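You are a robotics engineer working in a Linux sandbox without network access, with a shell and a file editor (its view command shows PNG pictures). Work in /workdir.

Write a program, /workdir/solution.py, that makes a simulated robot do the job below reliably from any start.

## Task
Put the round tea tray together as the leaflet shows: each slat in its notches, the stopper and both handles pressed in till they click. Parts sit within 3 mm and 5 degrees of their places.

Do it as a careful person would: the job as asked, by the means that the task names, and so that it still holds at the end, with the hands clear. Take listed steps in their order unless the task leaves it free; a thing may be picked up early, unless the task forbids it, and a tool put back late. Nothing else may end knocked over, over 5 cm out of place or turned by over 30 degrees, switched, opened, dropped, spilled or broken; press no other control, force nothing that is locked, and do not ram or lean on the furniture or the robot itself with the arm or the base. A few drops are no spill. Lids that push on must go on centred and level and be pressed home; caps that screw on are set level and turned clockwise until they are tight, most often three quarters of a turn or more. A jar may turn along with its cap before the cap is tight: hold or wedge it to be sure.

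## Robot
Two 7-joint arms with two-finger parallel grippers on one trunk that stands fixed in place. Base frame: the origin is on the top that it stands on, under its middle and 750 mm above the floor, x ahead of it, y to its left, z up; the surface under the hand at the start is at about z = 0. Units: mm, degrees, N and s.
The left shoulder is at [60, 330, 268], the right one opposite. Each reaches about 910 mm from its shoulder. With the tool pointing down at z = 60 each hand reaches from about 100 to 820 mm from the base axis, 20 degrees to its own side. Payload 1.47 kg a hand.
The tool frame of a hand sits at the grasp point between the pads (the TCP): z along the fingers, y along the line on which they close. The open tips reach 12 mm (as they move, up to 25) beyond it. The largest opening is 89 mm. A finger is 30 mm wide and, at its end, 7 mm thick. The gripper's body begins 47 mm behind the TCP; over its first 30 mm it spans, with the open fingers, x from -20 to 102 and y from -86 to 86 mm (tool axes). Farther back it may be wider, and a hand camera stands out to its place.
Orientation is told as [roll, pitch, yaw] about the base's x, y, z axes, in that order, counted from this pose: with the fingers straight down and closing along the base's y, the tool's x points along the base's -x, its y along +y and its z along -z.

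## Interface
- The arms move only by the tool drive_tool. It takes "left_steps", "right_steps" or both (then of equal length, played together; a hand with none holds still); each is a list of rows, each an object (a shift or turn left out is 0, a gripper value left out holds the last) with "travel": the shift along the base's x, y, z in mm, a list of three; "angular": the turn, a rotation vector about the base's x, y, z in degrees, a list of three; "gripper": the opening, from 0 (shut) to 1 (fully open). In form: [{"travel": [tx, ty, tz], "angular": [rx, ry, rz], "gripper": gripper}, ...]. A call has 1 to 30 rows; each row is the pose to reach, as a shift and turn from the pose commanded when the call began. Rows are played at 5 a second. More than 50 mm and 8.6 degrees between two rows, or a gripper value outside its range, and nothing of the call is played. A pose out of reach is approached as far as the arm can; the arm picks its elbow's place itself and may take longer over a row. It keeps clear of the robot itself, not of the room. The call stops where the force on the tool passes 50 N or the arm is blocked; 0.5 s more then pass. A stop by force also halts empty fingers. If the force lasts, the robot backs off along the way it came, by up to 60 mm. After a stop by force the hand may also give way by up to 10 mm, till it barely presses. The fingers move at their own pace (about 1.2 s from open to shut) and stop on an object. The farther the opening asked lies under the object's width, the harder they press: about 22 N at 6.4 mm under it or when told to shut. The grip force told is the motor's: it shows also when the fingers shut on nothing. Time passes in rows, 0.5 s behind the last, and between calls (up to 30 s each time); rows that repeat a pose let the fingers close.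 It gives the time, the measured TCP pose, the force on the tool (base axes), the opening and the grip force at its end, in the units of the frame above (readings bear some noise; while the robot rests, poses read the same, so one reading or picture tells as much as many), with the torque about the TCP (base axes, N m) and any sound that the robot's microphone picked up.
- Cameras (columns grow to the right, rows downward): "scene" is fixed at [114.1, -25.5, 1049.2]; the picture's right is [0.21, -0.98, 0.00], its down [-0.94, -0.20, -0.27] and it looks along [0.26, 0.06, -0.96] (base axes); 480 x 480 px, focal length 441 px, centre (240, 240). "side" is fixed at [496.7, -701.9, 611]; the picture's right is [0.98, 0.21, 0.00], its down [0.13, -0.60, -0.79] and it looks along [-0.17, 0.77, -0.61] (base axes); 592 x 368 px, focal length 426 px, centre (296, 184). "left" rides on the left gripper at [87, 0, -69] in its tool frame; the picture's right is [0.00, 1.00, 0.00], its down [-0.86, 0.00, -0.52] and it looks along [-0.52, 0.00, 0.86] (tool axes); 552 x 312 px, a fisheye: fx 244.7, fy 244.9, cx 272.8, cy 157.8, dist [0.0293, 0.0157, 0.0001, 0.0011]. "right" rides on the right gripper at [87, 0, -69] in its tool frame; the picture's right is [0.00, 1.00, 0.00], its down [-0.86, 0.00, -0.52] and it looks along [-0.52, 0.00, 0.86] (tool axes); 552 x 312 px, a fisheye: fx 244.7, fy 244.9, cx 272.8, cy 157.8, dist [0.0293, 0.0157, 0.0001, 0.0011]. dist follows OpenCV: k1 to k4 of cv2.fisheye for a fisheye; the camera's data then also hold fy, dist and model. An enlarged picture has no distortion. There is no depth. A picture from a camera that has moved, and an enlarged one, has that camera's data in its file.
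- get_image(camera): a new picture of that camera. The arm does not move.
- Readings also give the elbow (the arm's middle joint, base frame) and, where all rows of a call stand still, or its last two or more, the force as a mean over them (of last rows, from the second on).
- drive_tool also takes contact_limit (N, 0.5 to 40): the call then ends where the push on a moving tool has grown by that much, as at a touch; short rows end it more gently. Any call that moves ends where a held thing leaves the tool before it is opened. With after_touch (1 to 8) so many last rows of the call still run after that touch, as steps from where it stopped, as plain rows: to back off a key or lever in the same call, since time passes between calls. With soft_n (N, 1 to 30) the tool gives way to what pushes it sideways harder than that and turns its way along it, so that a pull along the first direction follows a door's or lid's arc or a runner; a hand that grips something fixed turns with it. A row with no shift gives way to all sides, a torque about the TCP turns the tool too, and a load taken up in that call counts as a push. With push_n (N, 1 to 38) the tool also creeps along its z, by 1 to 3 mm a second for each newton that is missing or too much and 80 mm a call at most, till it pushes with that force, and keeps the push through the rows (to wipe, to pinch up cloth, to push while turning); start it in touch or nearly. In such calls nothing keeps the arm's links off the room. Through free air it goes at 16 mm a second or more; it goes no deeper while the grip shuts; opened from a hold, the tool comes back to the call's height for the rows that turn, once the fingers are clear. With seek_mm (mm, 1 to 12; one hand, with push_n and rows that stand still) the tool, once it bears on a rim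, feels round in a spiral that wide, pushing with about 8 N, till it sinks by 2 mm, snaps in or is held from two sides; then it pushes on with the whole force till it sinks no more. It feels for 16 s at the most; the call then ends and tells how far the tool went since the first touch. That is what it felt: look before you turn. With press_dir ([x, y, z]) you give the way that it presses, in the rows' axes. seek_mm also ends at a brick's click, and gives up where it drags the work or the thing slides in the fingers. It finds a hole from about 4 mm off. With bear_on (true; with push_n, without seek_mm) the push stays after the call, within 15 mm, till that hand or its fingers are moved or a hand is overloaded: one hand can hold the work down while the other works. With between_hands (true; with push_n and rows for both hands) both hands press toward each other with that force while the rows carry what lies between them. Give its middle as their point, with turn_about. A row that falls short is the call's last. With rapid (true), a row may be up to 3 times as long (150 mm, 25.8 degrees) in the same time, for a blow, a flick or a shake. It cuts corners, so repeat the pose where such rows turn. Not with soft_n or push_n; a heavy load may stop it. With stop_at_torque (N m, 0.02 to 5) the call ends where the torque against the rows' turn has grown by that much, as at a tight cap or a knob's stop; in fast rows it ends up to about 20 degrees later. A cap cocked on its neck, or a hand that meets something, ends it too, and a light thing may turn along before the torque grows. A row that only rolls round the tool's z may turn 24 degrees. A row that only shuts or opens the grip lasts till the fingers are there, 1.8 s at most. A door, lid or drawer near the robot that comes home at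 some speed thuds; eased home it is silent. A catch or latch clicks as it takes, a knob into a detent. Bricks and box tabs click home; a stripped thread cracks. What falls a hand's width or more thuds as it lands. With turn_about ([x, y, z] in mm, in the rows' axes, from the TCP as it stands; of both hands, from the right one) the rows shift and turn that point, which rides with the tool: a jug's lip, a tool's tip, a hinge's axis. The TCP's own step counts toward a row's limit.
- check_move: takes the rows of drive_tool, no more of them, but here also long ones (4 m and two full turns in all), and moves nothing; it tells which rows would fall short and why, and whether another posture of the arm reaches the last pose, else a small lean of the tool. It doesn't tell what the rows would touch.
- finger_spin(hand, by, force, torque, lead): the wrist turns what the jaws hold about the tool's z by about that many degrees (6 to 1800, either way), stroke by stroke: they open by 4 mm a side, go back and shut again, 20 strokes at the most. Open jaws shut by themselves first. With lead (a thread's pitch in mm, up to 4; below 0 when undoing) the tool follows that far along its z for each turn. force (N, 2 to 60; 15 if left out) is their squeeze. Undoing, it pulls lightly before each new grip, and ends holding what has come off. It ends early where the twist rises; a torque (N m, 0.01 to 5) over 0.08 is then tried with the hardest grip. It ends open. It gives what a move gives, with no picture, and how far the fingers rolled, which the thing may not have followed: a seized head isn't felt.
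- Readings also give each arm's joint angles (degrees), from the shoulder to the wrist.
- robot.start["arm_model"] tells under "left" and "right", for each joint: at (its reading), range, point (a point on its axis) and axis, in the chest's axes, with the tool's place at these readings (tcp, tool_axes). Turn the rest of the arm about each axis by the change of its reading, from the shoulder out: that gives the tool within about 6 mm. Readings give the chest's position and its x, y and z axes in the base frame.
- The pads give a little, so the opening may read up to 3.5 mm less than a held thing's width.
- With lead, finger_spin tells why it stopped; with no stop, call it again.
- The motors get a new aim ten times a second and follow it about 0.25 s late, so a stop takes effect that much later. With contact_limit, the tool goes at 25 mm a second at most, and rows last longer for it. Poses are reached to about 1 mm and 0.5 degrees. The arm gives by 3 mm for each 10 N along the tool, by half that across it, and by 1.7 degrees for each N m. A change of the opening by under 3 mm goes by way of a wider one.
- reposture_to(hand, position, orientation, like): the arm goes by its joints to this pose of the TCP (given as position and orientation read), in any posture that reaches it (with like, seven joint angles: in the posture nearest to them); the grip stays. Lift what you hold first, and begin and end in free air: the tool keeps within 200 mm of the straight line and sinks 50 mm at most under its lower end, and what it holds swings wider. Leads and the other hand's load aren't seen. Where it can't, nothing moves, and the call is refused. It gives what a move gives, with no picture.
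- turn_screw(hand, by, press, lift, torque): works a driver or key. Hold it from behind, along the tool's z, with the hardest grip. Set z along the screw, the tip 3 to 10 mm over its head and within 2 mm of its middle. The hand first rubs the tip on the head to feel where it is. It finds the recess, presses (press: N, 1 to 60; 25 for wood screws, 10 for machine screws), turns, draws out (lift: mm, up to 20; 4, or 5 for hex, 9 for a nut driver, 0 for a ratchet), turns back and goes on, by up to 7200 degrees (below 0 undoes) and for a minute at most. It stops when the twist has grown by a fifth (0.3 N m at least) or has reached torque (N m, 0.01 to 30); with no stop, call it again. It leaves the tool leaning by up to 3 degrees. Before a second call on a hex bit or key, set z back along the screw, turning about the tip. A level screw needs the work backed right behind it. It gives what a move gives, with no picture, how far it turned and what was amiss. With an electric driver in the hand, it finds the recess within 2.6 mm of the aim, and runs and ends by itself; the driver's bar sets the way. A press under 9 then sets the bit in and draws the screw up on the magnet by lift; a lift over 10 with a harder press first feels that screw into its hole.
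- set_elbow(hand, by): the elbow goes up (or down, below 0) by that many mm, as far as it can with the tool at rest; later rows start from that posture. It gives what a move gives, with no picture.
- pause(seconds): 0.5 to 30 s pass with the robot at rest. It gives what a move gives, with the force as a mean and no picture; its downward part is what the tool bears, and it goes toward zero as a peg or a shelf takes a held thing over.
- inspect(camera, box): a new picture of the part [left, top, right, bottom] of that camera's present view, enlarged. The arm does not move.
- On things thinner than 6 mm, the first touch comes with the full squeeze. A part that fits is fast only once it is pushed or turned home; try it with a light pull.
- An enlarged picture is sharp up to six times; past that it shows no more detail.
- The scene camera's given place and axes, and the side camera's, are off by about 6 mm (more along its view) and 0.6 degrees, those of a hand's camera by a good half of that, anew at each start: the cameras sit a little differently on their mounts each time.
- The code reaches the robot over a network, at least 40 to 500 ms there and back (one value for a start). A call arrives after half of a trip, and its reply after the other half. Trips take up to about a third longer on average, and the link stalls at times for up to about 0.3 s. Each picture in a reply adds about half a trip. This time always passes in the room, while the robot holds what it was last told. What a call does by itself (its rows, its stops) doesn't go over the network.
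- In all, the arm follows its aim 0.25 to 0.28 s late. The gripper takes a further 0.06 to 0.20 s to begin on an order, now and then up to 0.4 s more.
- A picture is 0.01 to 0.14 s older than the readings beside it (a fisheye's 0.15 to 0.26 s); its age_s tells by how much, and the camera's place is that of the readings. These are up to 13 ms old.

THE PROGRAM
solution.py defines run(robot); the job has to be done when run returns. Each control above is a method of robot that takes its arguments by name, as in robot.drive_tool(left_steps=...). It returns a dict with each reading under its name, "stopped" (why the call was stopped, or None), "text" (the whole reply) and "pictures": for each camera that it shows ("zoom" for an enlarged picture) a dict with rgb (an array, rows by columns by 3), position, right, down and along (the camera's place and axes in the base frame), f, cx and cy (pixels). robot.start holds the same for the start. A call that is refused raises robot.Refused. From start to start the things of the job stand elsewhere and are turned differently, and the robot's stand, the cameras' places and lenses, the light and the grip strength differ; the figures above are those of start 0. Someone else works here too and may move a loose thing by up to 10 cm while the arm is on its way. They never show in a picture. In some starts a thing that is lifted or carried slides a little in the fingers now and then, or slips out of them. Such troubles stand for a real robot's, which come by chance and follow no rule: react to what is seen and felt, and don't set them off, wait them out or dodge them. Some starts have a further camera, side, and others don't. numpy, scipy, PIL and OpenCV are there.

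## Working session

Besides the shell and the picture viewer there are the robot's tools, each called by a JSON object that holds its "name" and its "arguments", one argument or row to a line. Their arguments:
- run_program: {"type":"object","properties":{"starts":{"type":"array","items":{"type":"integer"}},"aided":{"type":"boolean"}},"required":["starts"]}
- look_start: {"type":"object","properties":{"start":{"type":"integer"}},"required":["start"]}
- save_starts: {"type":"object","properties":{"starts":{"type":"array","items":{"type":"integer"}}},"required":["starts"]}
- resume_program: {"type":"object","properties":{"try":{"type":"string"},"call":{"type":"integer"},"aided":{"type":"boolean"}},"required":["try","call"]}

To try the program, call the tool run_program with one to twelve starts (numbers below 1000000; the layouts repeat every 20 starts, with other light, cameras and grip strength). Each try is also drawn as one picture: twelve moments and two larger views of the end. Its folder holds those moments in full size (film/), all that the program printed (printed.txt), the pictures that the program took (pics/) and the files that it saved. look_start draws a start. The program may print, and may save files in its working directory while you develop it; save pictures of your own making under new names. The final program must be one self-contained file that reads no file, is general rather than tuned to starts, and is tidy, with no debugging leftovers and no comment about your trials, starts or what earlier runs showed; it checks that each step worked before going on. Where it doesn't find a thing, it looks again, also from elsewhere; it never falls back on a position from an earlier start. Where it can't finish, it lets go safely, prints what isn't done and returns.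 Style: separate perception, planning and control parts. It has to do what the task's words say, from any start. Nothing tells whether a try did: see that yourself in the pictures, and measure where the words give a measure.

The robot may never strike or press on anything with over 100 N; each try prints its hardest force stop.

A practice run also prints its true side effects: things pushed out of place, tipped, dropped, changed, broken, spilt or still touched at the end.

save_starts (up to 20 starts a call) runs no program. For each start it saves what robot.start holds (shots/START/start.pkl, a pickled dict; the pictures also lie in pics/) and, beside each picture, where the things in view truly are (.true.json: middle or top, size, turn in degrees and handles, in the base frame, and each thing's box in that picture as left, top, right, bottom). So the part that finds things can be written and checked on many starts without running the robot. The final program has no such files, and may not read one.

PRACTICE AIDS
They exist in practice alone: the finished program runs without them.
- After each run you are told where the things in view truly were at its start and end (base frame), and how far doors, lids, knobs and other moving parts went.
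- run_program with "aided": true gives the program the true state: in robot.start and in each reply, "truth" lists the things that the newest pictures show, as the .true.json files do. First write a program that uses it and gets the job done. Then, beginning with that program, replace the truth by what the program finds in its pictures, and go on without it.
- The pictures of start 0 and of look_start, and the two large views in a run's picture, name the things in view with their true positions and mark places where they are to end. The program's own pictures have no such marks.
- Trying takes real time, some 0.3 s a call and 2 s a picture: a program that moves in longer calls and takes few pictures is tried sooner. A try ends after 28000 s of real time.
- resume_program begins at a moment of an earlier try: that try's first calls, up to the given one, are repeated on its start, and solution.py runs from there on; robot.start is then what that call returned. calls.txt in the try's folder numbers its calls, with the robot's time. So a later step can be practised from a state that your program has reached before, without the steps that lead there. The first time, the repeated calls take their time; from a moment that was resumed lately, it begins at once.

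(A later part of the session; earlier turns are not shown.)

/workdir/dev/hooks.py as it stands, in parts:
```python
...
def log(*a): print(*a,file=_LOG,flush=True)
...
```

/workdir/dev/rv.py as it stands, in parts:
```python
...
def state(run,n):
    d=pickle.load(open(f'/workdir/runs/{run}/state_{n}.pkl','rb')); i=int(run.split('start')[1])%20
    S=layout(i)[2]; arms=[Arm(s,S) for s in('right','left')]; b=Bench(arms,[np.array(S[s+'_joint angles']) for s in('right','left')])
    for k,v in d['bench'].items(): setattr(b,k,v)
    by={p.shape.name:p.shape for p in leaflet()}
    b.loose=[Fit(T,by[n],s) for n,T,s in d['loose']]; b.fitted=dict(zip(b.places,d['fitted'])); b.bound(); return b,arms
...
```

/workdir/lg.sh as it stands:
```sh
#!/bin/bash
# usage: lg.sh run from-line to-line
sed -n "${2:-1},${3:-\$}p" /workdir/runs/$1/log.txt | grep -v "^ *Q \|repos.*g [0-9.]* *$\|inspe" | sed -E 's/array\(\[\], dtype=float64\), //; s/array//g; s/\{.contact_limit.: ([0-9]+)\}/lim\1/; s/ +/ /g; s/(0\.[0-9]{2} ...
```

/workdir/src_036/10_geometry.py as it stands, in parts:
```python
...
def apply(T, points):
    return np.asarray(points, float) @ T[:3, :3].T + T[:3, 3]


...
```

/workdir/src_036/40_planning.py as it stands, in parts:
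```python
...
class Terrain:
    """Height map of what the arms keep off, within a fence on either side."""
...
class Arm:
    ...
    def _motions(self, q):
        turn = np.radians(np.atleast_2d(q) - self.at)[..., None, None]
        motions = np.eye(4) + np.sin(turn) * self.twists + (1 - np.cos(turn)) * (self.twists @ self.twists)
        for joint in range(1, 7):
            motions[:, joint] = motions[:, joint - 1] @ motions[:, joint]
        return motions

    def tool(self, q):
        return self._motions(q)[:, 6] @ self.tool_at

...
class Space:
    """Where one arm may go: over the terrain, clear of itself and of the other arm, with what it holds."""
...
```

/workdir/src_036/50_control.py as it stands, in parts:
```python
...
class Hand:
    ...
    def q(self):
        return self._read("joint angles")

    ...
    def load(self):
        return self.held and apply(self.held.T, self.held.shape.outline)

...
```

View /workdir/runs/037_start781/film.png

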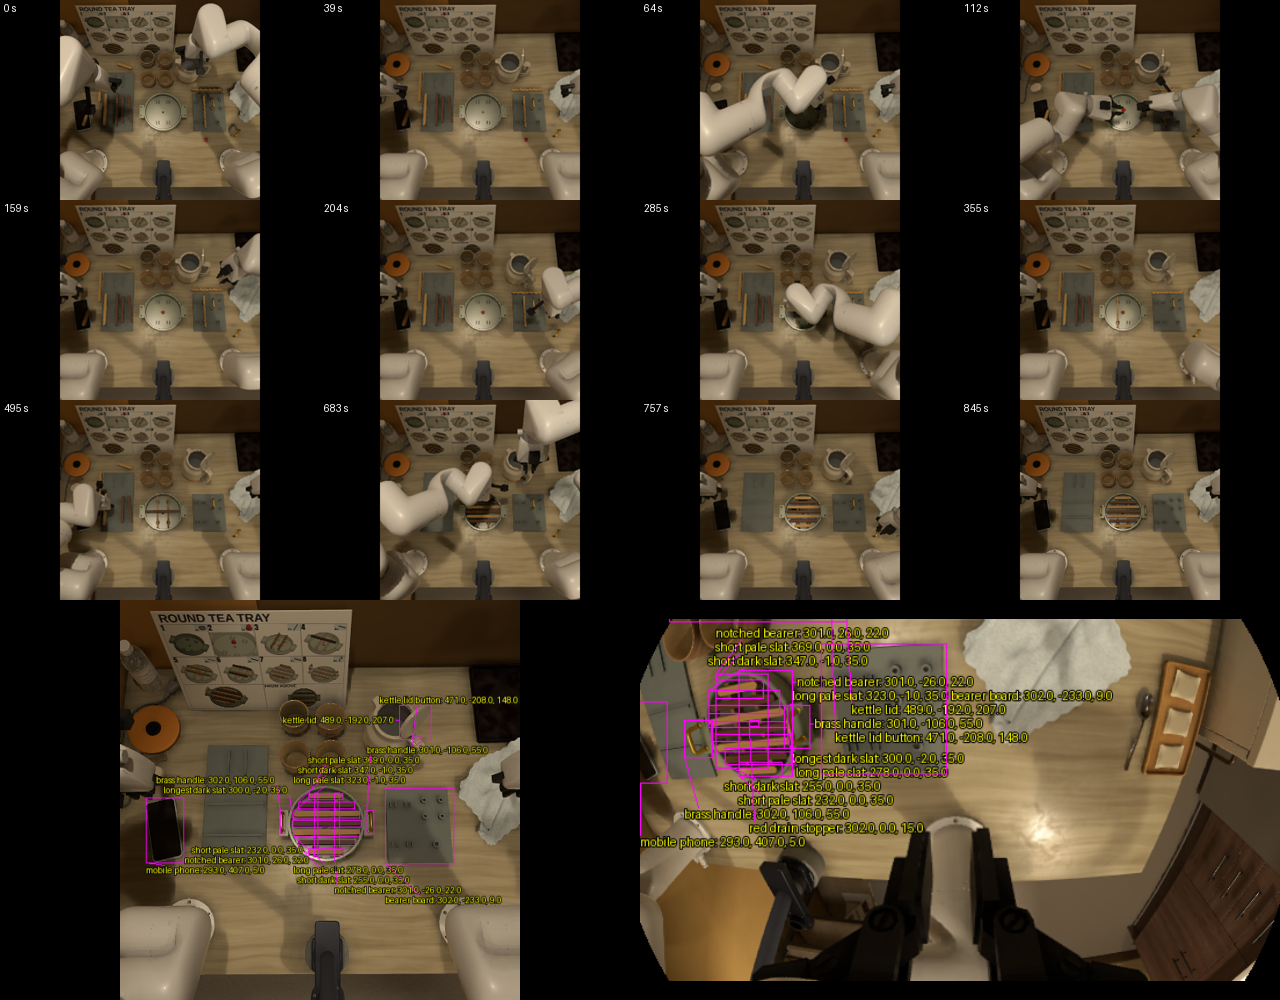

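```bash
cd /workdir; cat > dev/devs.py <<'E'
import re,glob,numpy as np,pickle
rows=[]
for f in sorted(glob.glob('/workdir/runs/0[23]*/log.txt')):
    L=open(f).read().split('\n')
    for k,l in enumerate(L):
        m=re.match(r'\s+Q (\w) \[(.*?)\] \[(.*?)\] dev (\d+) (\[.*?\])? ?took ([\d.]+)',l)
        if m:
            a,b=[np.array(x.split(),float) for x in m.group(2,3)]
            pos=re.search(r'-> \[(.*?)\]',L[k-1]); 
            rows.append((f.split('/')[3],m[1],a,b,int(m[4]),m[5],float(m[6]),pos and np.array(eval(pos[1])),'stopped' in L[k-1],L[k-1].split()[0]))
pickle.dump(rows,open('/tmp/rows.pkl','wb'))
print(len(rows))
for r in rows:
    if r[4]>12: print(r[0],r[9],r[1],r[2].astype(int),r[3].astype(int),r[4],r[5],r[6],r[7].round() if r[7] is not None else None,r[8])
E
python dev/devs.py | cut -c1-220 | tail -50
```

```text
034_start737 #54 l [-10   9  42  96 -28  27 -82] [  58   -2    0  124    5   60 -112] 20 [  38   -2   20  124    6   60 -113] 2.4 [281. -55. 198.] False
035_start743 #194 r [  2   2   2 137   4  55  45] [  5 -51 -18 138  58  53  34] 24 [-19 -47  -6 137  71  68  27] 2.9 [ 426. -302.  534.] False
035_start744 #56 l [  15  -11   -2  150   58   64 -133] [ 54  -2   0 125   0  57   0] 15 [ 39  -3  15 125   1  57  -1] 4.0 [323. -30. 196.] False
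035_start744 #267 r [-35 -26  63 154  85  75 147] [ 58   1   0 141   0  38 -32] 13 [ 45   1  13 141   0  38 -32] 5.8 [277.  13.  93.] False
035_start746 #342 l [ 28  -6   0 133  12  64  39] [ -1   1   0 142  23  19 -42] 15 [ 14   1 -15 142  24  19 -43] 3.2 [531. 335. 117.] False
035_start746 #478 r [-12 -15  49 154  49  23 -62] [ 46   2   0 135 -22  44 -75] 14 [ 32   2  14 135 -23  44 -75] 2.7 [390. -56. 115.] False
035_start750 #56 l [  13  -11    0  149   58   65 -133] [ 54  -2   0 125   0  57   0] 13 [ 40  -3  13 125   1  57  -1] 3.8 [323. -30. 196.] False
035_start756 #57 l [  13  -11    0  149   58   65 -133] [ 54  -2   0 125   0  57   0] 15 [ 39  -2  15 125   1  57  -1] 4.0 [324. -30. 196.] False
035_start756 #174 r [ 25 -13  17 142  33  57  57] [ 54   1   0 140   0  39 -36] 24 [ 30   2  24 140  -1  38 -35] 2.8 [302.   0.  93.] False
035_start756 #245 l [ 85  19 -22 113  -7  76 155] [ 54  -3   0 129   0  54   0] 13 [ 66  -3 -13 129  -1  54   0] 4.5 [319. -23. 178.] False
035_start756 #247 l [ 66  -3 -13 129  -1  54   0] [ 17   1   0 131   0  48   0] 28 [ 45   1 -28 131   1  48  -1] 2.6 [480. 203. 142.] False
035_start758 #57 l [  25   -8   -1  147   59   64 -132] [ 63   1   0 122   0  58   0] 13 [ 50   1  13 122   0  58   0] 4.4 [268. -83. 196.] False
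035_start758 #265 l [ 20   2  -3 142  25  19 -44] [ 45   1 -14 134  29  36   8] 18 [ 27   1   4 134  29  36   8] 3.5 [444.  49. 148.] False
035_start758 #318 r [ 36   3   6 119  16  84  29] [ 61 -56 -15 125 -36  74  93] 29 [ 32 -52  -4 127 -14  64  75] 4.9 [ 375. -219.  514.] False
035_start759 #58 l [  13  -11    0  150   57   64 -133] [ 54  -2   0 125   0  57   0] 14 [ 39  -2  14 125   1  57  -1] 3.9 [323. -30. 196.] False
035_start763 #60 l [ 49  -1   0 124   8  64  41] [ 71  -1   0 124  -8  64 -40] 13 [ 58  -1  13 124  -7  64 -41] 2.5 [224. -60. 187.] False
036_start942 #59 l [  14  -11   -1  149   57   64 -133] [ 54  -2   0 125   0  57   0] 13 [ 41  -3  13 125   1  57  -1] 4.0 [324. -30. 197.] False
036_start944 #57 l [  14  -11   -1  150   58   64 -133] [ 54  -2   0 125   0  57   0] 16 [ 38  -2  16 125   1  57   0] 4.1 [323. -30. 195.] False
036_start949 #54 l [ -9   9  41  96 -29  27 -82] [  58   -2    0  124    5   60 -112] 21 [  37   -2   21  124    6   60 -113] 2.4 [281. -54. 198.] False
036_start949 #536 l [ 46 -16   0 148   0  48 -43] [-16   2  43 108 -32  21 -47] 15 [ -1   2  28 108 -31  21 -48] 2.4 [643.  53. 415.] False
036_start951 #91 l [ 39 -21   5 161  84  32  63] [ 54   0   0 140   0  40  -6] 14 [ 40   0  14 140   0  40  -7] 3.4 [302.   0. 103.] False
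036_start953 #61 l [  26   -9   -1  147   58   63 -132] [ 63   1   0 122   0  58   0] 13 [ 50   1  13 122   0  58   0] 3.5 [269. -83. 197.] False
036_start953 #153 l [  9 -19  36 156  86  41  65] [ 63   3   0 136   0  41   3] 16 [ 48   3  16 136  -1  41   4] 3.1 [252. -50. 104.] False
036_start953 #499 l [ 42  -4   3 132   1  53 -38] [ 72  -1   0 142   0  39 -17] 18 [ 54  -1  18 142   0  39 -17] 2.1 [184. -49.  96.] False
036_start953 #508 l [ 54  -5  18 141   2  43 -18] [ 62   0   0 126   0  54  19] 15 [ 47   0  15 126   0  54  19] 1.7 [273. -69. 178.] False
036_start955 #54 l [ -8   9  40  96 -29  28 -82] [  58   -2    0  124    5   60 -112] 23 [  35   -2   23  124    6   60 -113] 2.3 [281. -54. 198.] False
036_start955 #190 l [ 27 -15  -1 140  35  59  71] [-17 -49  22 102 -26  94  59] 30 [ 12 -41  16 100 -44 106  73] 3.9 [294. 347. 635.] False
036_start956 #166 r [ 26 -13  16 142  32  57  58] [ 54   1   0 141   0  38 -36] 23 [ 31   1  23 140  -1  38 -35] 2.7 [300.  -0.  92.] False
036_start956 #225 l [ 85  18 -22 113  -7  77 155] [ 54  -3   0 129   0  54   0] 13 [ 67  -3 -13 129  -1  54   0] 4.3 [317. -22. 179.] False
036_start956 #227 l [ 67  -3 -13 129  -1  54   0] [ 17   1   0 131   0  48   0] 29 [ 46   1 -29 131   1  48   0] 3.1 [480. 203. 143.] False
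036_start957 #60 l [-10   9  42  96 -29  28 -82] [  58   -2    0  124    5   60 -112] 21 [  36   -2   21  124    6   60 -113] 2.2 [280. -54. 198.] False
036_start957 #708 l [ 45 -16   2 148   1  48 -43] [-17   2  43 108 -31  21 -47] 16 [ -1   2  27 108 -30  21 -48] 2.4 [643.  54. 415.] False
036_start959 #57 l [  14  -11   -1  149   57   64 -132] [ 54  -2   0 125   0  57   0] 17 [ 37  -3  17 125   1  57  -1] 4.1 [323. -29. 196.] False
036_start959 #257 l [ 25 -11   3 139   1  54 -15] [ 51   3   0 137   0  39 -39] 14 [ 37   4  14 138  -1  39 -38] 1.5 [323.   1.  94.] False
037_start781 #114 r [  1 -10  -1 132  15  65  58] [ -3 -57 -19 133  45  59  54] 187 [  12  -31  -40  105 -133  -66 -133] 6.5 [ 378. -367.  572.] False
037_start781 #118 r [ 13 -17   1 139   0  59 104] [ 14  -5   0 148   0  37 103] 16 [ 13 -14   1 142   0  53 104] 1.0 [ 421. -242.  172.] True
037_start781 #123 r [  8 -19  -2 142  17  57 -94] [   8   -6    0  150   25   37 -103] 14 [  8 -15  -2 144  19  51 -96] 1.1 [ 422. -239.  171.] True
037_start781 #349 l [ 27 -12   0 139   4  52 -19] [ 56  -1   0 143   0  38 -33] 14 [ 42  -1  14 143   0  38 -33] 2.1 [279.   0.  96.] False
037_start788 #93 l [ 26 -14   6 150  46  77  76] [ 54   1   0 140   0  40  -6] 19 [ 35   0  19 140   0  39  -6] 3.0 [302.   0.  99.] False
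037_start788 #293 l [ 46  -3   7 129   0  54  19] [  1  -2   0 139   0  43   0] 18 [ 18  -2 -18 138  -1  43   1] 3.5 [471. 325. 118.] False
037_start788 #295 l [ 18  -2 -18 138  -1  43   1] [  1  -2   0 139   0  43 -59] 18 [ 19  -2 -18 139  -1  43 -58] 3.6 [468. 322. 119.] False
037_start789 #55 l [ -8   9  41  96 -28  27 -82] [  58   -2    0  124    5   60 -112] 24 [  34   -2   24  124    6   60 -113] 2.3 [281. -55. 198.] False
037_start789 #507 r [12 -5  5 89  6 34 72] [ 57   0   0 122   0  58  57] 26 [ 32   0  26 122   0  58  57] 2.6 [309.  56. 200.] False
037_start793 #58 l [  25   -9    0  147   59   63 -132] [ 63   1   0 122   0  58   0] 14 [ 50   1  14 122   0  58   0] 3.6 [268. -83. 196.] False
037_start795 #53 l [ -9   9  41  96 -29  28 -82] [  58   -2    0  124    5   60 -112] 23 [  35   -2   23  124    6   60 -113] 2.9 [282. -55. 198.] False
037_start796 #274 r [ 25 -13  17 142  32  57  57] [ 54   1   0 141   0  38 -37] 23 [ 30   1  23 141  -1  38 -36] 2.6 [300.  -2.  93.] False
037_start796 #336 l [ 85  19 -23 112  -6  78 156] [ 54  -3   0 128   0  54   0] 13 [ 67  -3 -13 128  -1  54   1] 4.1 [318. -25. 179.] False
037_start796 #338 l [ 67  -3 -13 128  -1  54   1] [ 17   1   0 131   0  48   0] 29 [ 46   1 -29 131   1  48  -1] 2.2 [481. 202. 142.] False
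037_start796 #477 r [  1 -16   3 118   1  79 109] [60  4  0 97  0 79 60] 14 [47  4 14 97 -1 79 61] 2.0 [309. 104. 320.] False
037_start797 #54 l [ -9   9  41  96 -28  27 -82] [  58   -2    0  124    5   60 -112] 22 [  36   -2   22  124    6   60 -113] 2.5 [280. -55. 198.] False
```

```bash
cd /workdir; cat > dev/devs2.py <<'E'
import pickle,numpy as np
rows=pickle.load(open('/tmp/rows.pkl','rb')); print(len(rows))
def eff(r):
    if not r[5]: return r[4] if r[4]>8 else 0
    got=np.array(r[5].strip('[]').split(),float); d=got-r[3]
    if abs(r[3][1])<12: return max(abs(d[0]+d[2]),*np.abs(d[[1,3,4,5,6]]))
    return np.abs(d).max()
rows=[r for r in rows if r[0]>='026']
print(len(rows))
for r in rows:
    if eff(r)>14 and not r[8]: print(r[0],r[9],r[1],r[2].astype(int),r[3].astype(int),r[4],r[5],r[6],r[7].round() if r[7] is not None else None)
z=np.array([r[7][2] for r in rows]); q2=np.array([r[3][1] for r in rows]); e=np.array([eff(r) for r in rows])
for a,b in((0,360),(360,420),(420,500),(500,900)): k=(z>=a)&(z<b); print('z',a,b,k.sum(),(e[k]>14).sum())
for a,b in((-100,-55),(-55,-48),(-48,-40),(-40,-30),(-30,100)): k=(q2>=a)&(q2<b); print('q2',a,b,k.sum(),(e[k]>14).sum())
S=pickle.load(open('/workdir/shots/900/start.pkl','rb')) if __import__('os').path.exists('/workdir/shots/900/start.pkl') else None
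print(S and S['arm_model']['right']['range'])
E
python dev/devs2.py | cut -c1-200
```

```text
14773
14773
035_start743 #194 r [  2   2   2 137   4  55  45] [  5 -51 -18 138  58  53  34] 24 [-19 -47  -6 137  71  68  27] 2.9 [ 426. -302.  534.]
035_start758 #318 r [ 36   3   6 119  16  84  29] [ 61 -56 -15 125 -36  74  93] 29 [ 32 -52  -4 127 -14  64  75] 4.9 [ 375. -219.  514.]
036_start955 #190 l [ 27 -15  -1 140  35  59  71] [-17 -49  22 102 -26  94  59] 30 [ 12 -41  16 100 -44 106  73] 3.9 [294. 347. 635.]
037_start781 #114 r [  1 -10  -1 132  15  65  58] [ -3 -57 -19 133  45  59  54] 187 [  12  -31  -40  105 -133  -66 -133] 6.5 [ 378. -367.  572.]
z 0 360 14473 4
z 360 420 102 0
z 420 500 123 0
z 500 900 75 4
q2 -100 -55 567 2
q2 -55 -48 1043 2
q2 -48 -40 3217 1
q2 -40 -30 1708 1
q2 -30 100 8238 2
[[-175.0, 175.0], [-116.0, 118.0], [-175.0, 175.0], [-3.0, 181.0], [-175.0, 175.0], [-95.0, 178.0], [-175.0, 175.0]]
```

```bash
cd /workdir/dev; cat > devs3.py <<'E'
from rv import *
exec(open('devs2.py').read().split('rows=[r for')[0])
b,arms=state('037_start781',106); A={'r':arms[0],'l':arms[1]}
seen=set()
for r in rows:
    if r[7][2]>470:
        key=(r[1],tuple((r[3]/6).round()))
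        if key in seen: continue
        seen.add(key); a=A[r[1]]; q=r[3]; m=a._motions(q)[0]; el=apply(m[3],a.points[3]); wr=apply(m[5],a.points[5]); T=a.tool(q)[0]
        sp=Space(a,Terrain((-2000,2000)),16); st=np.linspace(r[2],q,13); P=a.tool(st)[:,:3,3]
        print('BAD' if eff(r)>14 else '   ',r[0][:3],r[0][-3:],r[1],q.astype(int),'el',el.round().astype(int),'wr',wr.round().astype(int),'tcp',r[7].round().astype(int),'dz %.0f'%(P[-1,2]-P[0,2]),'stray %.0f'%np.linalg.norm(P-np.linspace(P[0],P[-1],13),axis=1).max(),r[6])
E
python devs3.py | cut -c1-170
```

```text
14773
    028 608 l [ 31 -15 -13  98   0  73  -2] el [ 43 354 564] wr [360 255 681] tcp [513 190 481] dz 148 stray 17 2.6
    028 613 r [-24 -42  12 119 -22  52  50] el [ -80 -256  520] wr [ 233 -318  668] tcp [ 441 -445  588] dz 251 stray 31 3.0
    028 619 r [ -7 -32  12  86  19  74  24] el [ -50 -306  544] wr [ 183 -264  804] tcp [ 415 -198  712] dz 440 stray 65 1.5
    032 900 l [ 29 -15 -13 101   6  69  10] el [ 43 353 564] wr [368 263 663] tcp [523 178 470] dz 271 stray 35 2.2
    032 906 r [ 28  -5 -13  86  10  72  19] el [  88 -329  564] wr [ 404 -246  694] tcp [ 568 -161  512] dz 175 stray 22 3.2
    032 906 l [ 29 -14 -13  94  -2  77  -7] el [ 47 350 565] wr [361 266 698] tcp [517 216 506] dz 212 stray 25 3.7
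    032 907 l [  6 -53  25 127  31  66  63] el [-147  329  483] wr [128 164 627] tcp [300  45 477] dz 379 stray 45 3.2
    032 907 l [ 51 -48 -12 122 -36  79  83] el [-47 479 502] wr [197 287 666] tcp [391 252 496] dz 212 stray 15 1.9
    032 907 l [ 67 -48  16 109  -9 108  72] el [-25 494 502] wr [-15 223 726] tcp [ 93 128 512] dz 13 stray 41 1.5
    032 907 l [ 70 -48  22 106  -3 114  70] el [-22 497 500] wr [-66 234 729] tcp [ 24 140 505] dz -9 stray 2 1.3
    032 907 l [ 94 -43  46 113 -67 126  77] el [ 34 505 507] wr [-229  305  625] tcp [  2 193 638] dz 330 stray 32 4.5
    032 907 l [ 69 -51  33 118 -59 101  44] el [-38 506 487] wr [-121  206  649] tcp [128 135 635] dz -1 stray 14 1.6
    032 907 l [ 60 -54  28 120 -56  92  32] el [-66 499 478] wr [-73 197 656] tcp [174 138 636] dz 0 stray 2 1.2
    032 907 l [ 56 -55  26 121 -54  88  26] el [-78 494 475] wr [-53 194 657] tcp [197 144 638] dz -6 stray 0 1.1
    032 907 l [ 34 -62  14 125 -47  66  -3] el [-142  451  451] wr [ 34 237 667] tcp [288 213 660] dz 13 stray 12 1.5
    032 915 r [ -4 -41   5 124 -31  68  21] el [ -92 -315  524] wr [ 239 -309  641] tcp [ 418 -422  499] dz 294 stray 28 1.4
    032 915 r [ 31  -9 -13  92   0  74  -2] el [  70 -338  565] wr [ 386 -239  683] tcp [ 543 -182  486] dz 148 stray 22 3.0
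    032 932 l [ -6 -20   0  86   0 115  -6] el [  9 324 561] wr [289 354 772] tcp [360 360 528] dz 186 stray 11 3.4
    032 937 l [  77   51 -133   93   61  106  135] el [144 138 480] wr [367 295 701] tcp [516 331 496] dz 156 stray 8 2.2
    032 937 l [  81   43 -144   87   66  104  135] el [117 168 511] wr [292 332 768] tcp [495 341 608] dz 112 stray 4 1.9
    032 937 l [ 55   8 -65  88  62 110  97] el [135 306 555] wr [476 356 624] tcp [498 145 471] dz 14 stray 10 1.5
    032 937 r [ 31  -8 -13  91   0  74  -2] el [  75 -335  565] wr [ 390 -236  683] tcp [ 545 -181  486] dz 148 stray 23 3.1
    032 937 r [ 31   1   7  74 -16  47  29] el [ 106 -295  560] wr [ 351 -104  724] tcp [569  21 656] dz 460 stray 73 2.7
    032 952 r [ 12 -40  12 111 -22  68  55] el [ -88 -350  526] wr [ 183 -219  705] tcp [ 414 -223  592] dz 222 stray 92 3.0
    032 952 l [  2 -40  10 112  13  52  22] el [-89 326 526] wr [207 255 702] tcp [444 191 631] dz 464 stray 75 3.0
    032 952 l [ 24 -15  -1 102 -31  58  84] el [ 37 341 565] wr [349 209 660] tcp [571 207 523] dz 424 stray 74 3.6
    032 953 l [-92 -47  31  92  48 140 103] el [ 93 147 501] wr [266 307 762] tcp [328 269 514] dz 105 stray 7 1.4
    032 953 l [-85 -47  29  95  44 137  96] el [ 69 145 502] wr [253 303 756] tcp [318 273 510] dz -5 stray 0 0.9
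    032 953 l [-77 -47  26  99  40 132  86] el [ 41 147 503] wr [236 306 749] tcp [307 280 501] dz -7 stray 0 1.0
    032 953 l [ -1 -33  11  91  23  66  32] el [-56 318 542] wr [189 256 786] tcp [412 155 720] dz 377 stray 43 2.0
    032 953 r [ -8 -36   9  91  18  73  22] el [ -68 -304  536] wr [ 170 -283  793] tcp [ 407 -225  701] dz 434 stray 64 2.2
    032 953 l [ -9  -3  42 108 -32  18 -26] el [ 89 299 563] wr [384 109 544] tcp [592 -24 470] dz 114 stray 86 6.1
    032 953 l [-62 -56  33 123  38  66  75] el [-17 124 469] wr [261 265 630] tcp [462 356 488] dz 297 stray 85 3.2
    032 953 l [-14 -43  11  97  21  72  28] el [-95 281 518] wr [141 271 777] tcp [386 228 691] dz 482 stray 82 2.6
    032 953 r [ 32 -18  -6 106 -77  93  -9] el [  28 -357  563] wr [ 334 -209  652] tcp [ 498 -398  591] dz 346 stray 65 3.4
    033 712 r [ -8  33  87  67  41 111 -64] el [ 228 -301  512] wr [390 -36 676] tcp [164  67 611] dz 276 stray 108 2.8
    034 721 l [  88   42 -136   89   53   94  131] el [102 163 511] wr [335 298 737] tcp [520 335 558] dz 98 stray 3 1.2
    034 721 l [ 63  15 -76  88  67  78 114] el [145 274 548] wr [486 333 613] tcp [646 187 475] dz -87 stray 67 2.3
    034 721 l [ 47   1 -50  85  52 104  78] el [116 329 561] wr [451 345 664] tcp [488 143 498] dz 29 stray 16 1.8
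    034 721 r [-11 -42 -24 105  23  76 -29] el [-102 -321  518] wr [ 114 -508  722] tcp [ 355 -503  620] dz 419 stray 75 2.8
    034 721 r [ 26  -9 -13  93   7  72  11] el [  69 -339  565] wr [ 394 -267  677] tcp [ 551 -197  488] dz 147 stray 16 3.3
    034 727 r [ 30  -9 -13  93  10  69  18] el [  70 -338  565] wr [ 389 -244  677] tcp [ 546 -155  495] dz 158 stray 20 2.9
    034 727 l [  6 -53  25 127  31  66  64] el [-147  329  483] wr [128 164 627] tcp [299  44 476] dz 379 stray 45 3.0
    034 729 r [ 32 -11 -13  96   0  72  -2] el [  61 -343  565] wr [ 379 -237  671] tcp [ 532 -175  475] dz 136 stray 22 2.2
    034 731 r [  2 -50   5 126 -28  65  13] el [-131 -332  496] wr [ 181 -293  654] tcp [ 396 -373  537] dz 360 stray 91 2.7
    034 732 l [ 10 -14  10  68  -1  61  38] el [ 38 324 565] wr [253 236 828] tcp [491 153 793] dz 599 stray 118 2.7
    034 733 l [-10 -42  17  93 -29  99  52] el [-94 287 520] wr [127 223 785] tcp [305 363 654] dz 460 stray 103 2.2
    034 733 l [  0 -35  11  90  25  63  40] el [-66 320 538] wr [165 254 794] tcp [396 145 745] dz 412 stray 52 2.1
    034 734 r [-62 -34  48  94  21  82  58] el [  31 -193  531] wr [ 335 -215  705] tcp [ 504 -269  520] dz 181 stray 26 3.6
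    034 735 r [ 1 -9 12 71 23 80 34] el [  65 -319  566] wr [ 323 -253  794] tcp [ 507 -127  656] dz 460 stray 70 3.0
    034 737 r [ 19 -29  24  67  11  85   9] el [ -42 -343  548] wr [  42 -191  853] tcp [197 -10 769] dz 482 stray 77 1.7
    035 740 r [ 34 -13 -13  99   4  71   4] el [  53 -349  565] wr [ 369 -231  664] tcp [ 516 -150  470] dz 130 stray 22 2.8
    035 742 r [ 14 -38  24 100  -1  82  35] el [ -84 -344  528] wr [ 117 -147  739] tcp [312 -76 584] dz 195 stray 15 1.7
BAD 035 743 r [  5 -51 -18 138  58  53  34] el [-134 -363  491] wr [ 201 -423  576] tcp [ 426 -302  534] dz 440 stray 59 2.9
    035 743 r [-57 -40  35 101  26  80  54] el [   1 -183  520] wr [ 286 -253  713] tcp [ 474 -303  544] dz 207 stray 15 3.6
    035 745 r [-63 -33  48  92  20  83  58] el [  36 -197  533] wr [ 336 -221  714] tcp [ 505 -277  529] dz 191 stray 25 4.2
    035 746 l [ -6 -15  32  64  -5 103  -4] el [ 30 299 563] wr [212 172 835] tcp [388 140 648] dz 256 stray 35 1.6
    035 752 r [ 37 -14 -13  97   0  74  -2] el [  50 -352  565] wr [ 354 -222  681] tcp [ 498 -142  483] dz 146 stray 24 3.4
    035 756 r [-26 -25  24  97 -37  63  51] el [  -3 -276  554] wr [ 306 -268  721] tcp [ 510 -408  646] dz 312 stray 32 3.3
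    035 756 r [ 15 -34  17  90  -5  82  35] el [ -62 -347  539] wr [ 132 -191  786] tcp [ 344 -120  654] dz 346 stray 43 2.0
BAD 035 758 r [ 61 -56 -15 125 -36  74  93] el [ -32 -524  474] wr [ 180 -315  660] tcp [ 375 -219  514] dz 324 stray 31 4.9
    036 941 r [ -6 -39 -27 101  20  78 -36] el [ -90 -338  525] wr [ 129 -522  730] tcp [ 364 -511  614] dz 417 stray 76 2.5
    036 947 r [22 -4 -1 86  2 71 23] el [  90 -319  564] wr [ 397 -202  688] tcp [ 560 -125  502] dz 166 stray 30 3.5
    036 949 l [ 29  17  11  81  70 100 -59] el [173 256 533] wr [444  34 564] tcp [ 309 -164  491] dz 149 stray 53 2.8
    036 951 r [  7 -32   5 110 -27  73  55] el [ -51 -339  544] wr [ 261 -270  691] tcp [ 460 -342  540] dz 337 stray 34 2.7
    036 953 r [ -9 -36  10  91  18  73  22] el [ -67 -301  536] wr [ 171 -278  792] tcp [ 408 -223  699] dz 432 stray 63 2.1
    036 953 l [-58 -59  35 127  23  58  48] el [-36 120 456] wr [257 242 606] tcp [446 378 490] dz 156 stray 13 2.2
    036 955 l [ -9 -42  11  98  25  64  37] el [-94 295 520] wr [149 266 772] tcp [392 201 715] dz 380 stray 44 2.7
BAD 036 955 l [-17 -49  22 102 -26  94  59] el [-115  256  497] wr [124 191 746] tcp [294 347 635] dz 425 stray 85 3.9
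    036 955 r [ 32  -3   7  81 -16  45  28] el [  88 -305  563] wr [ 335 -104  710] tcp [545  32 645] dz 454 stray 74 2.7
    036 957 l [ 64  30 -91  85  80  73 121] el [171 222 522] wr [493 325 618] tcp [702 237 492] dz 24 stray 42 1.8
    036 957 l [ 56  16 -65  87  96  82  95] el [157 272 544] wr [502 307 596] tcp [643  93 558] dz 67 stray 21 1.5
    036 957 l [31 -8 -5 93 14 77 29] el [ 72 328 566] wr [373 182 672] tcp [483  71 472] dz -93 stray 46 2.6
BAD 037 781 r [ -3 -57 -19 133  45  59  54] el [-159 -336  469] wr [ 140 -450  614] tcp [ 378 -367  572] dz 371 stray 47 6.5
    037 781 r [ 23 -26 -33 120 -66  18 -17] el [ -11 -391  551] wr [ 335 -443  580] tcp [ 591 -472  538] dz -27 stray 104 3.2
    037 783 r [-13 -28  34 113  31  55  10] el [ -30 -279  547] wr [ 288 -155  627] tcp [475 -53 479] dz 263 stray 73 3.0
    037 788 r [25 -8 -1 93 -3 73  8] el [  70 -326  566] wr [ 376 -190  673] tcp [ 528 -135  477] dz 135 stray 30 3.5
    037 789 r [ 7 -5  9 89  7 34 72] el [  85 -319  565] wr [ 404 -226  677] tcp [ 644 -144  626] dz 425 stray 60 2.4
    037 794 r [  0 -16  23  64   4  85  12] el [  26 -310  563] wr [ 207 -203  844] tcp [ 416 -108  724] dz 388 stray 47 3.0
```

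```bash
cd /workdir; for r in 785 791 796; do echo "#### $r"; n=$(grep -n "did not go in" runs/037_start$r/log.txt | head -1 | cut -d: -f1); m=$(head -$n runs/037_start$r/log.txt | grep -n "== fetch" | tail -1 | cut -d: -f1); ./lg.sh 037_start$r $((m-1)) $((n+1)) | grep -v "^== \(find\|recov\|exam\|pick\|confirm\|line_up\|secure\)" | sed -E 's/ from \[.*//' | cut -c1-150 | head -48; done
```

```text
#### 785
 m_part [135, 137] bearer [170.6 -176.9 20.8] yaw 8.6 pitch 0.7 roll -1.0 s 0.68 l 641
== fetch bearer[170.6 -176.9 20.8]
 #138 r (2, 0.19) -> [189.5, -179.5, 156.5] F [0.2, -0.3, 0.2] o 17.2 
 #140 check r (4, [-11.4, -2.6, -45.6]) -> [181.7, -174.1, 92.4] F [0.6, -0.5, 0.4] o 17.2 {'every row is in reach': ''}
== grasp right T [170.6 -176.4 46.6] yaw 8.4 pitch -14.3 roll 178.9 grip (8, 0.56, [0.4, 0., 25.7]) bearer[170.6 -176.9 20.8]
 fit in grasp [141] bearer [170.4 -176.9 21.] yaw 8.6 pitch 0.8 roll -1.1 s 0.65 l 748
 fit in grasp [135, 137, 141] bearer [170.6 -176.8 21.1] yaw 8.6 pitch 0.8 roll -1.2 s 0.67 l 683
 #142 r (5, [-8.1, -1.7, -31.7]) lim5 -> [173.4, -177.0, 59.9] F [-0.5, 0.1, -0.3] o 17.2 
 #143 r (11, [-3.4, -0.8, -13.6]) lim3 -> [170.2, -175.8, 47.2] F [0.1, 0.4, 0.0] o 17.2 
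 #144 r (2, 0.0) -> [170.1, -175.7, 46.1] F [-0.3, -0.2, 0.4] o 7.9 
 #145 r (8, [0., 0., 9.]) lim8 -> [169.9, -176.1, 55.1] F [0.5, 1.1, -1.2] o 7.9 
 #146 pause r {'seconds': 1.5} -> [169.9, -176.1, 55.1] F [-0.5, 0.9, 0.5] o 7.9 
 #147 r (8, [0., 0., 48.2]) lim8 -> [169.8, -177.1, 104.2] F [-1.1, -0.9, 0.5] o 7.9 
 m_held [149] bearer [252.3 24. 73.] yaw 0.1 pitch -1.4 roll -0.0 s 0.81 l 349
 check_held [] bearer [253. 23.9 75.5] yaw 0.2 pitch -0.0 roll -0.0 s 0.73 l 344
 held [6.8 0. 24.2] yaw -0.1 pitch -15.0 roll -180.0 8
 m_tub [149] [251.6 49.3 0.1] yaw -0.1 pitch 0.0 roll 0.0 s 0.69 l 501
== insert right bearer[0. -26.3 22.] [251.5 23.2 47.2] yaw -0.2 pitch -15.0 roll 180.0
 #150 r (2, [-0.8, -0.2, -0.3]) -> [251.2, 22.9, 100.8] F [-0.2, 0.2, -0.3] o 7.9 
 #151 r (8, [0., 0., -37.5]) lim4 -> [252.1, 24.4, 63.2] F [-0.6, -0.1, 0.5] o 7.9 
 #152 r (22, [0., 0., -20.]) lim6 -> [252.1, 23.8, 50.5] F [0.3, 0.3, 0.6] o 7.9 row 17 : TOUCH 
 #153 r (6, [0., 0., -2.5]) -> [252.4, 24.1, 50.4] F [0.4, 0.3, 4.5] o 7.9 
 #154 r (5, [0., 0., 13.8]) -> [250.9, 23.1, 61.9] F [0.3, 0.4, -0.6] o 7.9 
 #155 r (2, [1.8, -0., -0.1]) -> [253.0, 23.3, 61.7] F [0.1, 0.4, 0.3] o 7.9 
 #156 r (20, [0., 0., -18.5]) lim6 -> [253.1, 23.2, 50.4] F [-0.1, 0.5, 0.6] o 7.9 row 15 : TOUCH 
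 #157 r (6, [0., 0., -2.5]) -> [253.0, 23.5, 50.4] F [-1.9, -1.9, 5.3] o 7.9 
 #158 r (5, [0., 0., 13.8]) -> [253.1, 22.4, 62.0] F [-0.1, -0.8, 0.1] o 7.9 
 #159 r (2, [-0.8, -0.8, 0.]) -> [252.0, 22.5, 61.6] F [-0.8, 0.3, -0.1] o 7.9 
 #160 r (20, [0., 0., -18.5]) lim6 -> [252.1, 23.1, 50.4] F [-0.5, 0.2, 0.9] o 7.9 row 16 : TOUCH 
 #161 r (6, [0., 0., -2.5]) -> [252.1, 23.2, 50.4] F [-1.0, -1.4, 7.3] o 7.9 
 #162 r (5, [0., 0., 13.8]) -> [252.2, 22.4, 62.2] F [-0.8, -0.9, 0.3] o 7.9 
 #163 r (2, [-0.7, -1., 0.]) -> [252.1, 21.5, 62.4] F [-0.3, -0.2, -1.3] o 7.9 
 #164 r (20, [0., 0., -18.5]) lim6 -> [252.2, 22.7, 50.5] F [-0.4, 1.9, -0.4] o 7.9 row 17 : TOUCH 
 #165 r (6, [0., 0., -2.5]) -> [252.1, 22.7, 50.5] F [-1.7, 0.3, 4.2] o 7.9 
 #166 r (5, [0., 0., 13.7]) -> [251.3, 21.1, 60.9] F [0.3, -0.2, -0.1] o 7.9 
 #167 r (2, [-1.2, 0.2, 0.]) -> [250.5, 21.5, 60.8] F [0.5, 0.7, -0.4] o 7.9 
 #168 r (20, [0., 0., -18.5]) lim6 -> [250.6, 22.1, 50.5] F [-0.5, -1.0, -0.5] o 7.9 row 14 : TOUCH 
 #169 r (6, [0., 0., -2.5]) -> [251.1, 22.2, 50.4] F [-1.8, 0.7, 4.9] o 7.9 
 #170 r (5, [0., 0., 13.8]) -> [250.4, 22.8, 62.6] F [0.6, 0.4, -0.3] o 7.9 
 #171 r (2, [-1.1, 0.4, -0.1]) -> [250.2, 23.2, 62.9] F [3.2, -0.1, -0.3] o 7.9 
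 SETBACK insert Setback it did not go in
#### 791
 m_part [103, 105] bearer [283.1 -167.4 20.3] yaw 176.0 pitch -0.1 roll 0.2 s 0.78 l 652
== fetch bearer[283.1 -167.4 20.3]
 #106 r (2, 0.19) -> [300.0, -174.5, 155.4] F [-0.3, 0.2, 0.9] o 17.1 
 #108 check r (4, [0.1, -0.2, -46.]) -> [282.9, -167.1, 89.4] F [-0.2, -0.4, -0.1] o 17.1 {'every row is in reach': ''}
== grasp right T [283. -167.4 42.9] yaw -4.0 pitch 0.1 roll 179.8 grip (8, 0.0, [0., 0., 22.6]) bearer[283.1 -167.4 20.3]
 fit in grasp [109] bearer [282.5 -167.5 20.4] yaw 176.1 pitch -0.6 roll 0.3 s 0.69 l 643
 fit in grasp [103, 105, 109] bearer [282.9 -167.5 20.4] yaw 176.0 pitch -0.2 roll 0.2 s 0.70 l 647
 #110 r (5, [-0.1, -0.1, -32.]) lim5 -> [282.9, -167.5, 57.5] F [-0.1, 0.7, -0.4] o 17.1 
 #111 r (11, [0., -0.1, -14.]) lim3 -> [282.7, -167.7, 42.3] F [0.1, -0.6, 0.3] o 17.1 
 #112 r (2, 0.0) -> [282.7, -167.6, 42.3] F [0.4, 0.5, 0.6] o 7.8 
 #113 r (8, [0., 0., 9.]) lim8 -> [282.7, -167.4, 52.2] F [-0.6, -0.3, 0.2] o 7.8 
 #114 r (7, [0., 0., 47.9]) lim8 -> [282.6, -168.7, 99.9] F [0.1, 0.1, 0.2] o 7.8 
 m_held [116] bearer [302.1 27.2 73.9] yaw 179.1 pitch -1.0 roll -0.5 s 0.73 l 312
 check_held [] bearer [302.3 27.1 75.8] yaw 179.2 pitch 0.2 roll -0.2 s 0.69 l 305
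 held [0.8 -0.1 21.9] yaw -179.7 pitch 0.0 roll 180.0 8
 m_tub [116] [301. -0. 0.1] yaw -0.0 pitch 0.0 roll 0.0 s 0.68 l 576
== insert right bearer[0. 26.3 22.] [300.4 26.2 44.1] yaw 0.2 pitch 0.0 roll -180.0
 #117 r (2, [-1.1, -0.2, -0.3]) -> [300.3, 25.8, 97.5] F [-0.7, -0.4, -0.8] o 7.8 
 #118 r (8, [0., 0., -37.6]) lim4 -> [300.4, 26.7, 59.5] F [1.0, 0.1, 0.7] o 7.8 
 #119 r (22, [0., 0., -20.]) lim6 -> [300.8, 26.2, 47.5] F [-0.3, 0.0, 0.4] o 7.8 row 17 : TOUCH 
 #120 r (6, [0., 0., -2.5]) -> [300.6, 26.4, 47.4] F [-1.2, -3.1, 7.5] o 7.8 
 #121 r (5, [0., 0., 13.7]) -> [300.3, 26.6, 57.9] F [-0.1, -0.4, -0.9] o 7.8 
 #122 r (2, [-0.4, -1.1, -0.1]) -> [300.2, 25.3, 58.0] F [0.2, -0.7, 0.4] o 7.8 
 #123 r (20, [0., 0., -18.5]) lim6 -> [300.3, 25.6, 47.5] F [0.0, 0.9, 0.9] o 7.8 row 16 : TOUCH 
 #124 r (6, [0., 0., -2.5]) -> [300.5, 25.8, 47.5] F [-1.7, -2.0, 7.9] o 7.8 
 #125 r (5, [0., 0., 13.6]) -> [299.8, 25.1, 58.2] F [-0.4, 0.2, -0.4] o 7.8 
 #126 r (2, [-0.8, -0.9, 0.]) -> [299.5, 24.1, 57.8] F [-0.7, 0.0, -0.2] o 7.8 
 #127 r (20, [0., 0., -18.5]) lim6 -> [299.5, 25.3, 47.4] F [0.6, 3.9, -0.1] o 7.8 row 15 : TOUCH 
 #128 r (6, [0., 0., -2.5]) -> [299.5, 25.4, 47.4] F [-0.4, 1.4, 5.0] o 7.8 
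 #129 r (5, [0., 0., 13.7]) -> [299.0, 23.5, 58.6] F [0.0, -0.5, 0.0] o 7.8 
 #130 r (2, [-0.3, 1.2, 0.]) -> [299.5, 25.2, 58.8] F [0.3, -0.6, 0.4] o 7.8 
 #131 r (20, [0., 0., -18.5]) lim6 -> [299.2, 25.2, 56.1] F [0.1, -2.1, 0.7] o 7.8 row 7 : TOUCH 
 #132 r (6, [0., 0., -2.5]) -> [299.2, 25.3, 56.0] F [1.1, -4.7, 2.5] o 7.8 
 #133 r (3, [0., 0., 5.1]) -> [299.1, 25.0, 58.8] F [3.1, -0.8, -0.7] o 7.8 
 #134 r (2, [0.3, -1.2, -0.1]) -> [299.2, 24.1, 58.8] F [0.4, 0.7, -1.1] o 7.8 
 #135 r (20, [0., 0., -18.5]) lim6 -> [299.4, 24.7, 47.5] F [0.0, 0.0, 1.7] o 7.8 row 15 : TOUCH 
 #136 r (6, [0., 0., -2.5]) -> [299.6, 24.8, 47.4] F [-1.5, -0.2, 3.6] o 7.8 
 #137 r (5, [0., 0., 13.7]) -> [299.7, 24.8, 58.5] F [-0.3, 0.2, -0.1] o 7.8 
 #138 r (2, [-1.2, -0.2, -0.1]) -> [299.0, 24.6, 58.6] F [3.1, -0.8, -0.1] o 7.8 
 SETBACK insert Setback it did not go in
#### 796
 m_part [121, 123] bearer [278.3 -196.5 20.4] yaw 5.8 pitch 0.1 roll -0.3 s 0.76 l 544
== fetch bearer[278.3 -196.5 20.4]
 #124 r (2, 0.19) -> [295.4, -204.2, 158.7] F [-1.3, -0.7, 1.2] o 17.3 
 #126 check r (4, [0.1, -0.2, -45.9]) -> [277.6, -195.8, 89.2] F [-0.1, 0.1, -1.3] o 17.3 {'every row is in reach': ''}
== grasp right T [278.2 -196.4 42.9] yaw 5.8 pitch 0.1 roll 179.7 grip (8, 0.0, [0., 0., 22.6]) bearer[278.3 -196.5 20.4]
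 fit in grasp [127] bearer [277.7 -196.9 20.5] yaw 5.8 pitch 0.5 roll -0.2 s 0.76 l 578
 fit in grasp [121, 123, 127] bearer [278. -196.6 20.2] yaw 5.8 pitch 0.3 roll 0.7 s 0.69 l 583
 #128 r (5, [-0.2, -0.3, -32.2]) lim5 -> [278.6, -197.2, 57.3] F [0.2, -0.2, -0.3] o 17.3 
 #129 r (11, [0., -0.1, -14.]) lim3 -> [277.7, -196.3, 43.1] F [0.9, -0.6, -0.2] o 17.3 
 #130 r (2, 0.0) -> [277.8, -196.2, 43.2] F [-0.3, 0.5, 0.4] o 8.0 
 #131 r (8, [0., 0., 9.]) lim8 -> [277.4, -196.4, 51.6] F [0.5, 0.6, -0.3] o 8.0 
 #132 r (7, [0., 0., 47.7]) lim8 -> [278.2, -196.0, 99.7] F [-0.4, -0.4, -0.1] o 8.0 
 m_held [134] bearer [301.7 -28.8 73.2] yaw -0.9 pitch 0.8 roll -0.0 s 0.63 l 313
 check_held [] bearer [301.4 -28.6 75.8] yaw -0.9 pitch 0.0 roll -0.1 s 0.63 l 292
 held [0.3 0. 23.] yaw 0.5 pitch -0.0 roll 180.0 8
 m_tub [134] [302.3 -0.8 0.3] yaw -0.3 pitch -0.0 roll -0.0 s 0.81 l 567
== insert right bearer[0. -26.3 22.] [301.7 -27. 45.3] yaw 0.1 pitch -0.0 roll 180.0
 #135 r (2, [0.1, -0.1, -0.3]) -> [302.3, -27.4, 98.9] F [-0.4, 0.1, 0.3] o 8.0 
 #136 r (8, [0., 0., -37.5]) lim4 -> [301.2, -27.2, 61.3] F [0.6, -0.3, -0.3] o 8.0 
 #137 r (22, [0., 0., -20.]) lim6 -> [301.7, -26.6, 48.6] F [1.2, 1.5, 1.1] o 8.0 row 17 : TOUCH 
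 #138 r (6, [0., 0., -2.5]) -> [301.7, -26.7, 48.6] F [0.1, 1.5, 4.2] o 8.0 
 #139 r (5, [0., 0., 13.7]) -> [300.9, -27.2, 59.5] F [0.0, 0.1, -0.2] o 8.0 
 #140 r (2, [0.1, 1.2, 0.]) -> [301.3, -26.0, 59.1] F [0.0, -0.3, 0.0] o 8.0 
 #141 r (20, [0., 0., -18.5]) lim6 -> [301.7, -26.1, 48.6] F [-0.8, -0.9, 0.6] o 8.0 row 15 : TOUCH 
 #142 r (6, [0., 0., -2.5]) -> [301.9, -25.9, 48.6] F [-1.0, -2.1, 5.1] o 8.0 
 #143 r (5, [0., 0., 13.7]) -> [301.1, -25.7, 59.8] F [0.9, 0.3, 0.0] o 8.0 
 #144 r (2, [-0.5, -1.1, 0.]) -> [300.8, -27.2, 59.7] F [0.2, 0.8, 0.2] o 8.0 
 #145 r (20, [0., 0., -18.5]) lim6 -> [300.9, -27.0, 48.6] F [0.0, 0.1, 0.9] o 8.0 row 15 : TOUCH 
 #146 r (6, [0., 0., -2.5]) -> [301.8, -26.6, 48.6] F [-1.5, -0.2, 4.2] o 8.0 
 #147 r (5, [0., 0., 13.7]) -> [301.4, -27.3, 59.6] F [0.3, 0.5, -0.7] o 8.0 
 #148 r (2, [-1.2, -0.2, 0.]) -> [300.5, -27.0, 59.6] F [-0.3, 0.9, 0.3] o 8.0 
 #149 r (20, [0., 0., -18.5]) lim6 -> [300.3, -27.2, 48.4] F [1.1, 0.2, 0.3] o 8.0 row 15 : TOUCH 
 #150 r (6, [0., 0., -2.5]) -> [300.3, -27.0, 48.4] F [0.9, -1.1, 5.4] o 8.0 
 #151 r (5, [0., 0., 13.9]) -> [300.3, -27.7, 60.5] F [1.5, 0.3, -0.8] o 8.0 
 #152 r (2, [0.8, -0.9, 0.]) -> [301.1, -29.0, 60.4] F [-0.1, -0.2, -1.2] o 8.0 
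 #153 r (20, [0., 0., -18.5]) lim6 -> [300.3, -27.2, 48.8] F [0.8, 2.3, -0.2] o 8.0 row 16 : TOUCH 
 #154 r (6, [0., 0., -2.5]) -> [300.6, -27.2, 48.8] F [-1.1, 1.0, 4.1] o 8.0 
 #155 r (5, [0., 0., 13.5]) -> [301.0, -28.1, 59.4] F [0.7, -0.9, 0.2] o 8.0 
 #156 r (2, [-0.9, 0.8, 0.]) -> [300.1, -26.7, 59.4] F [-0.5, 0.1, -0.7] o 8.0 
 SETBACK insert Setback it did not go in
```

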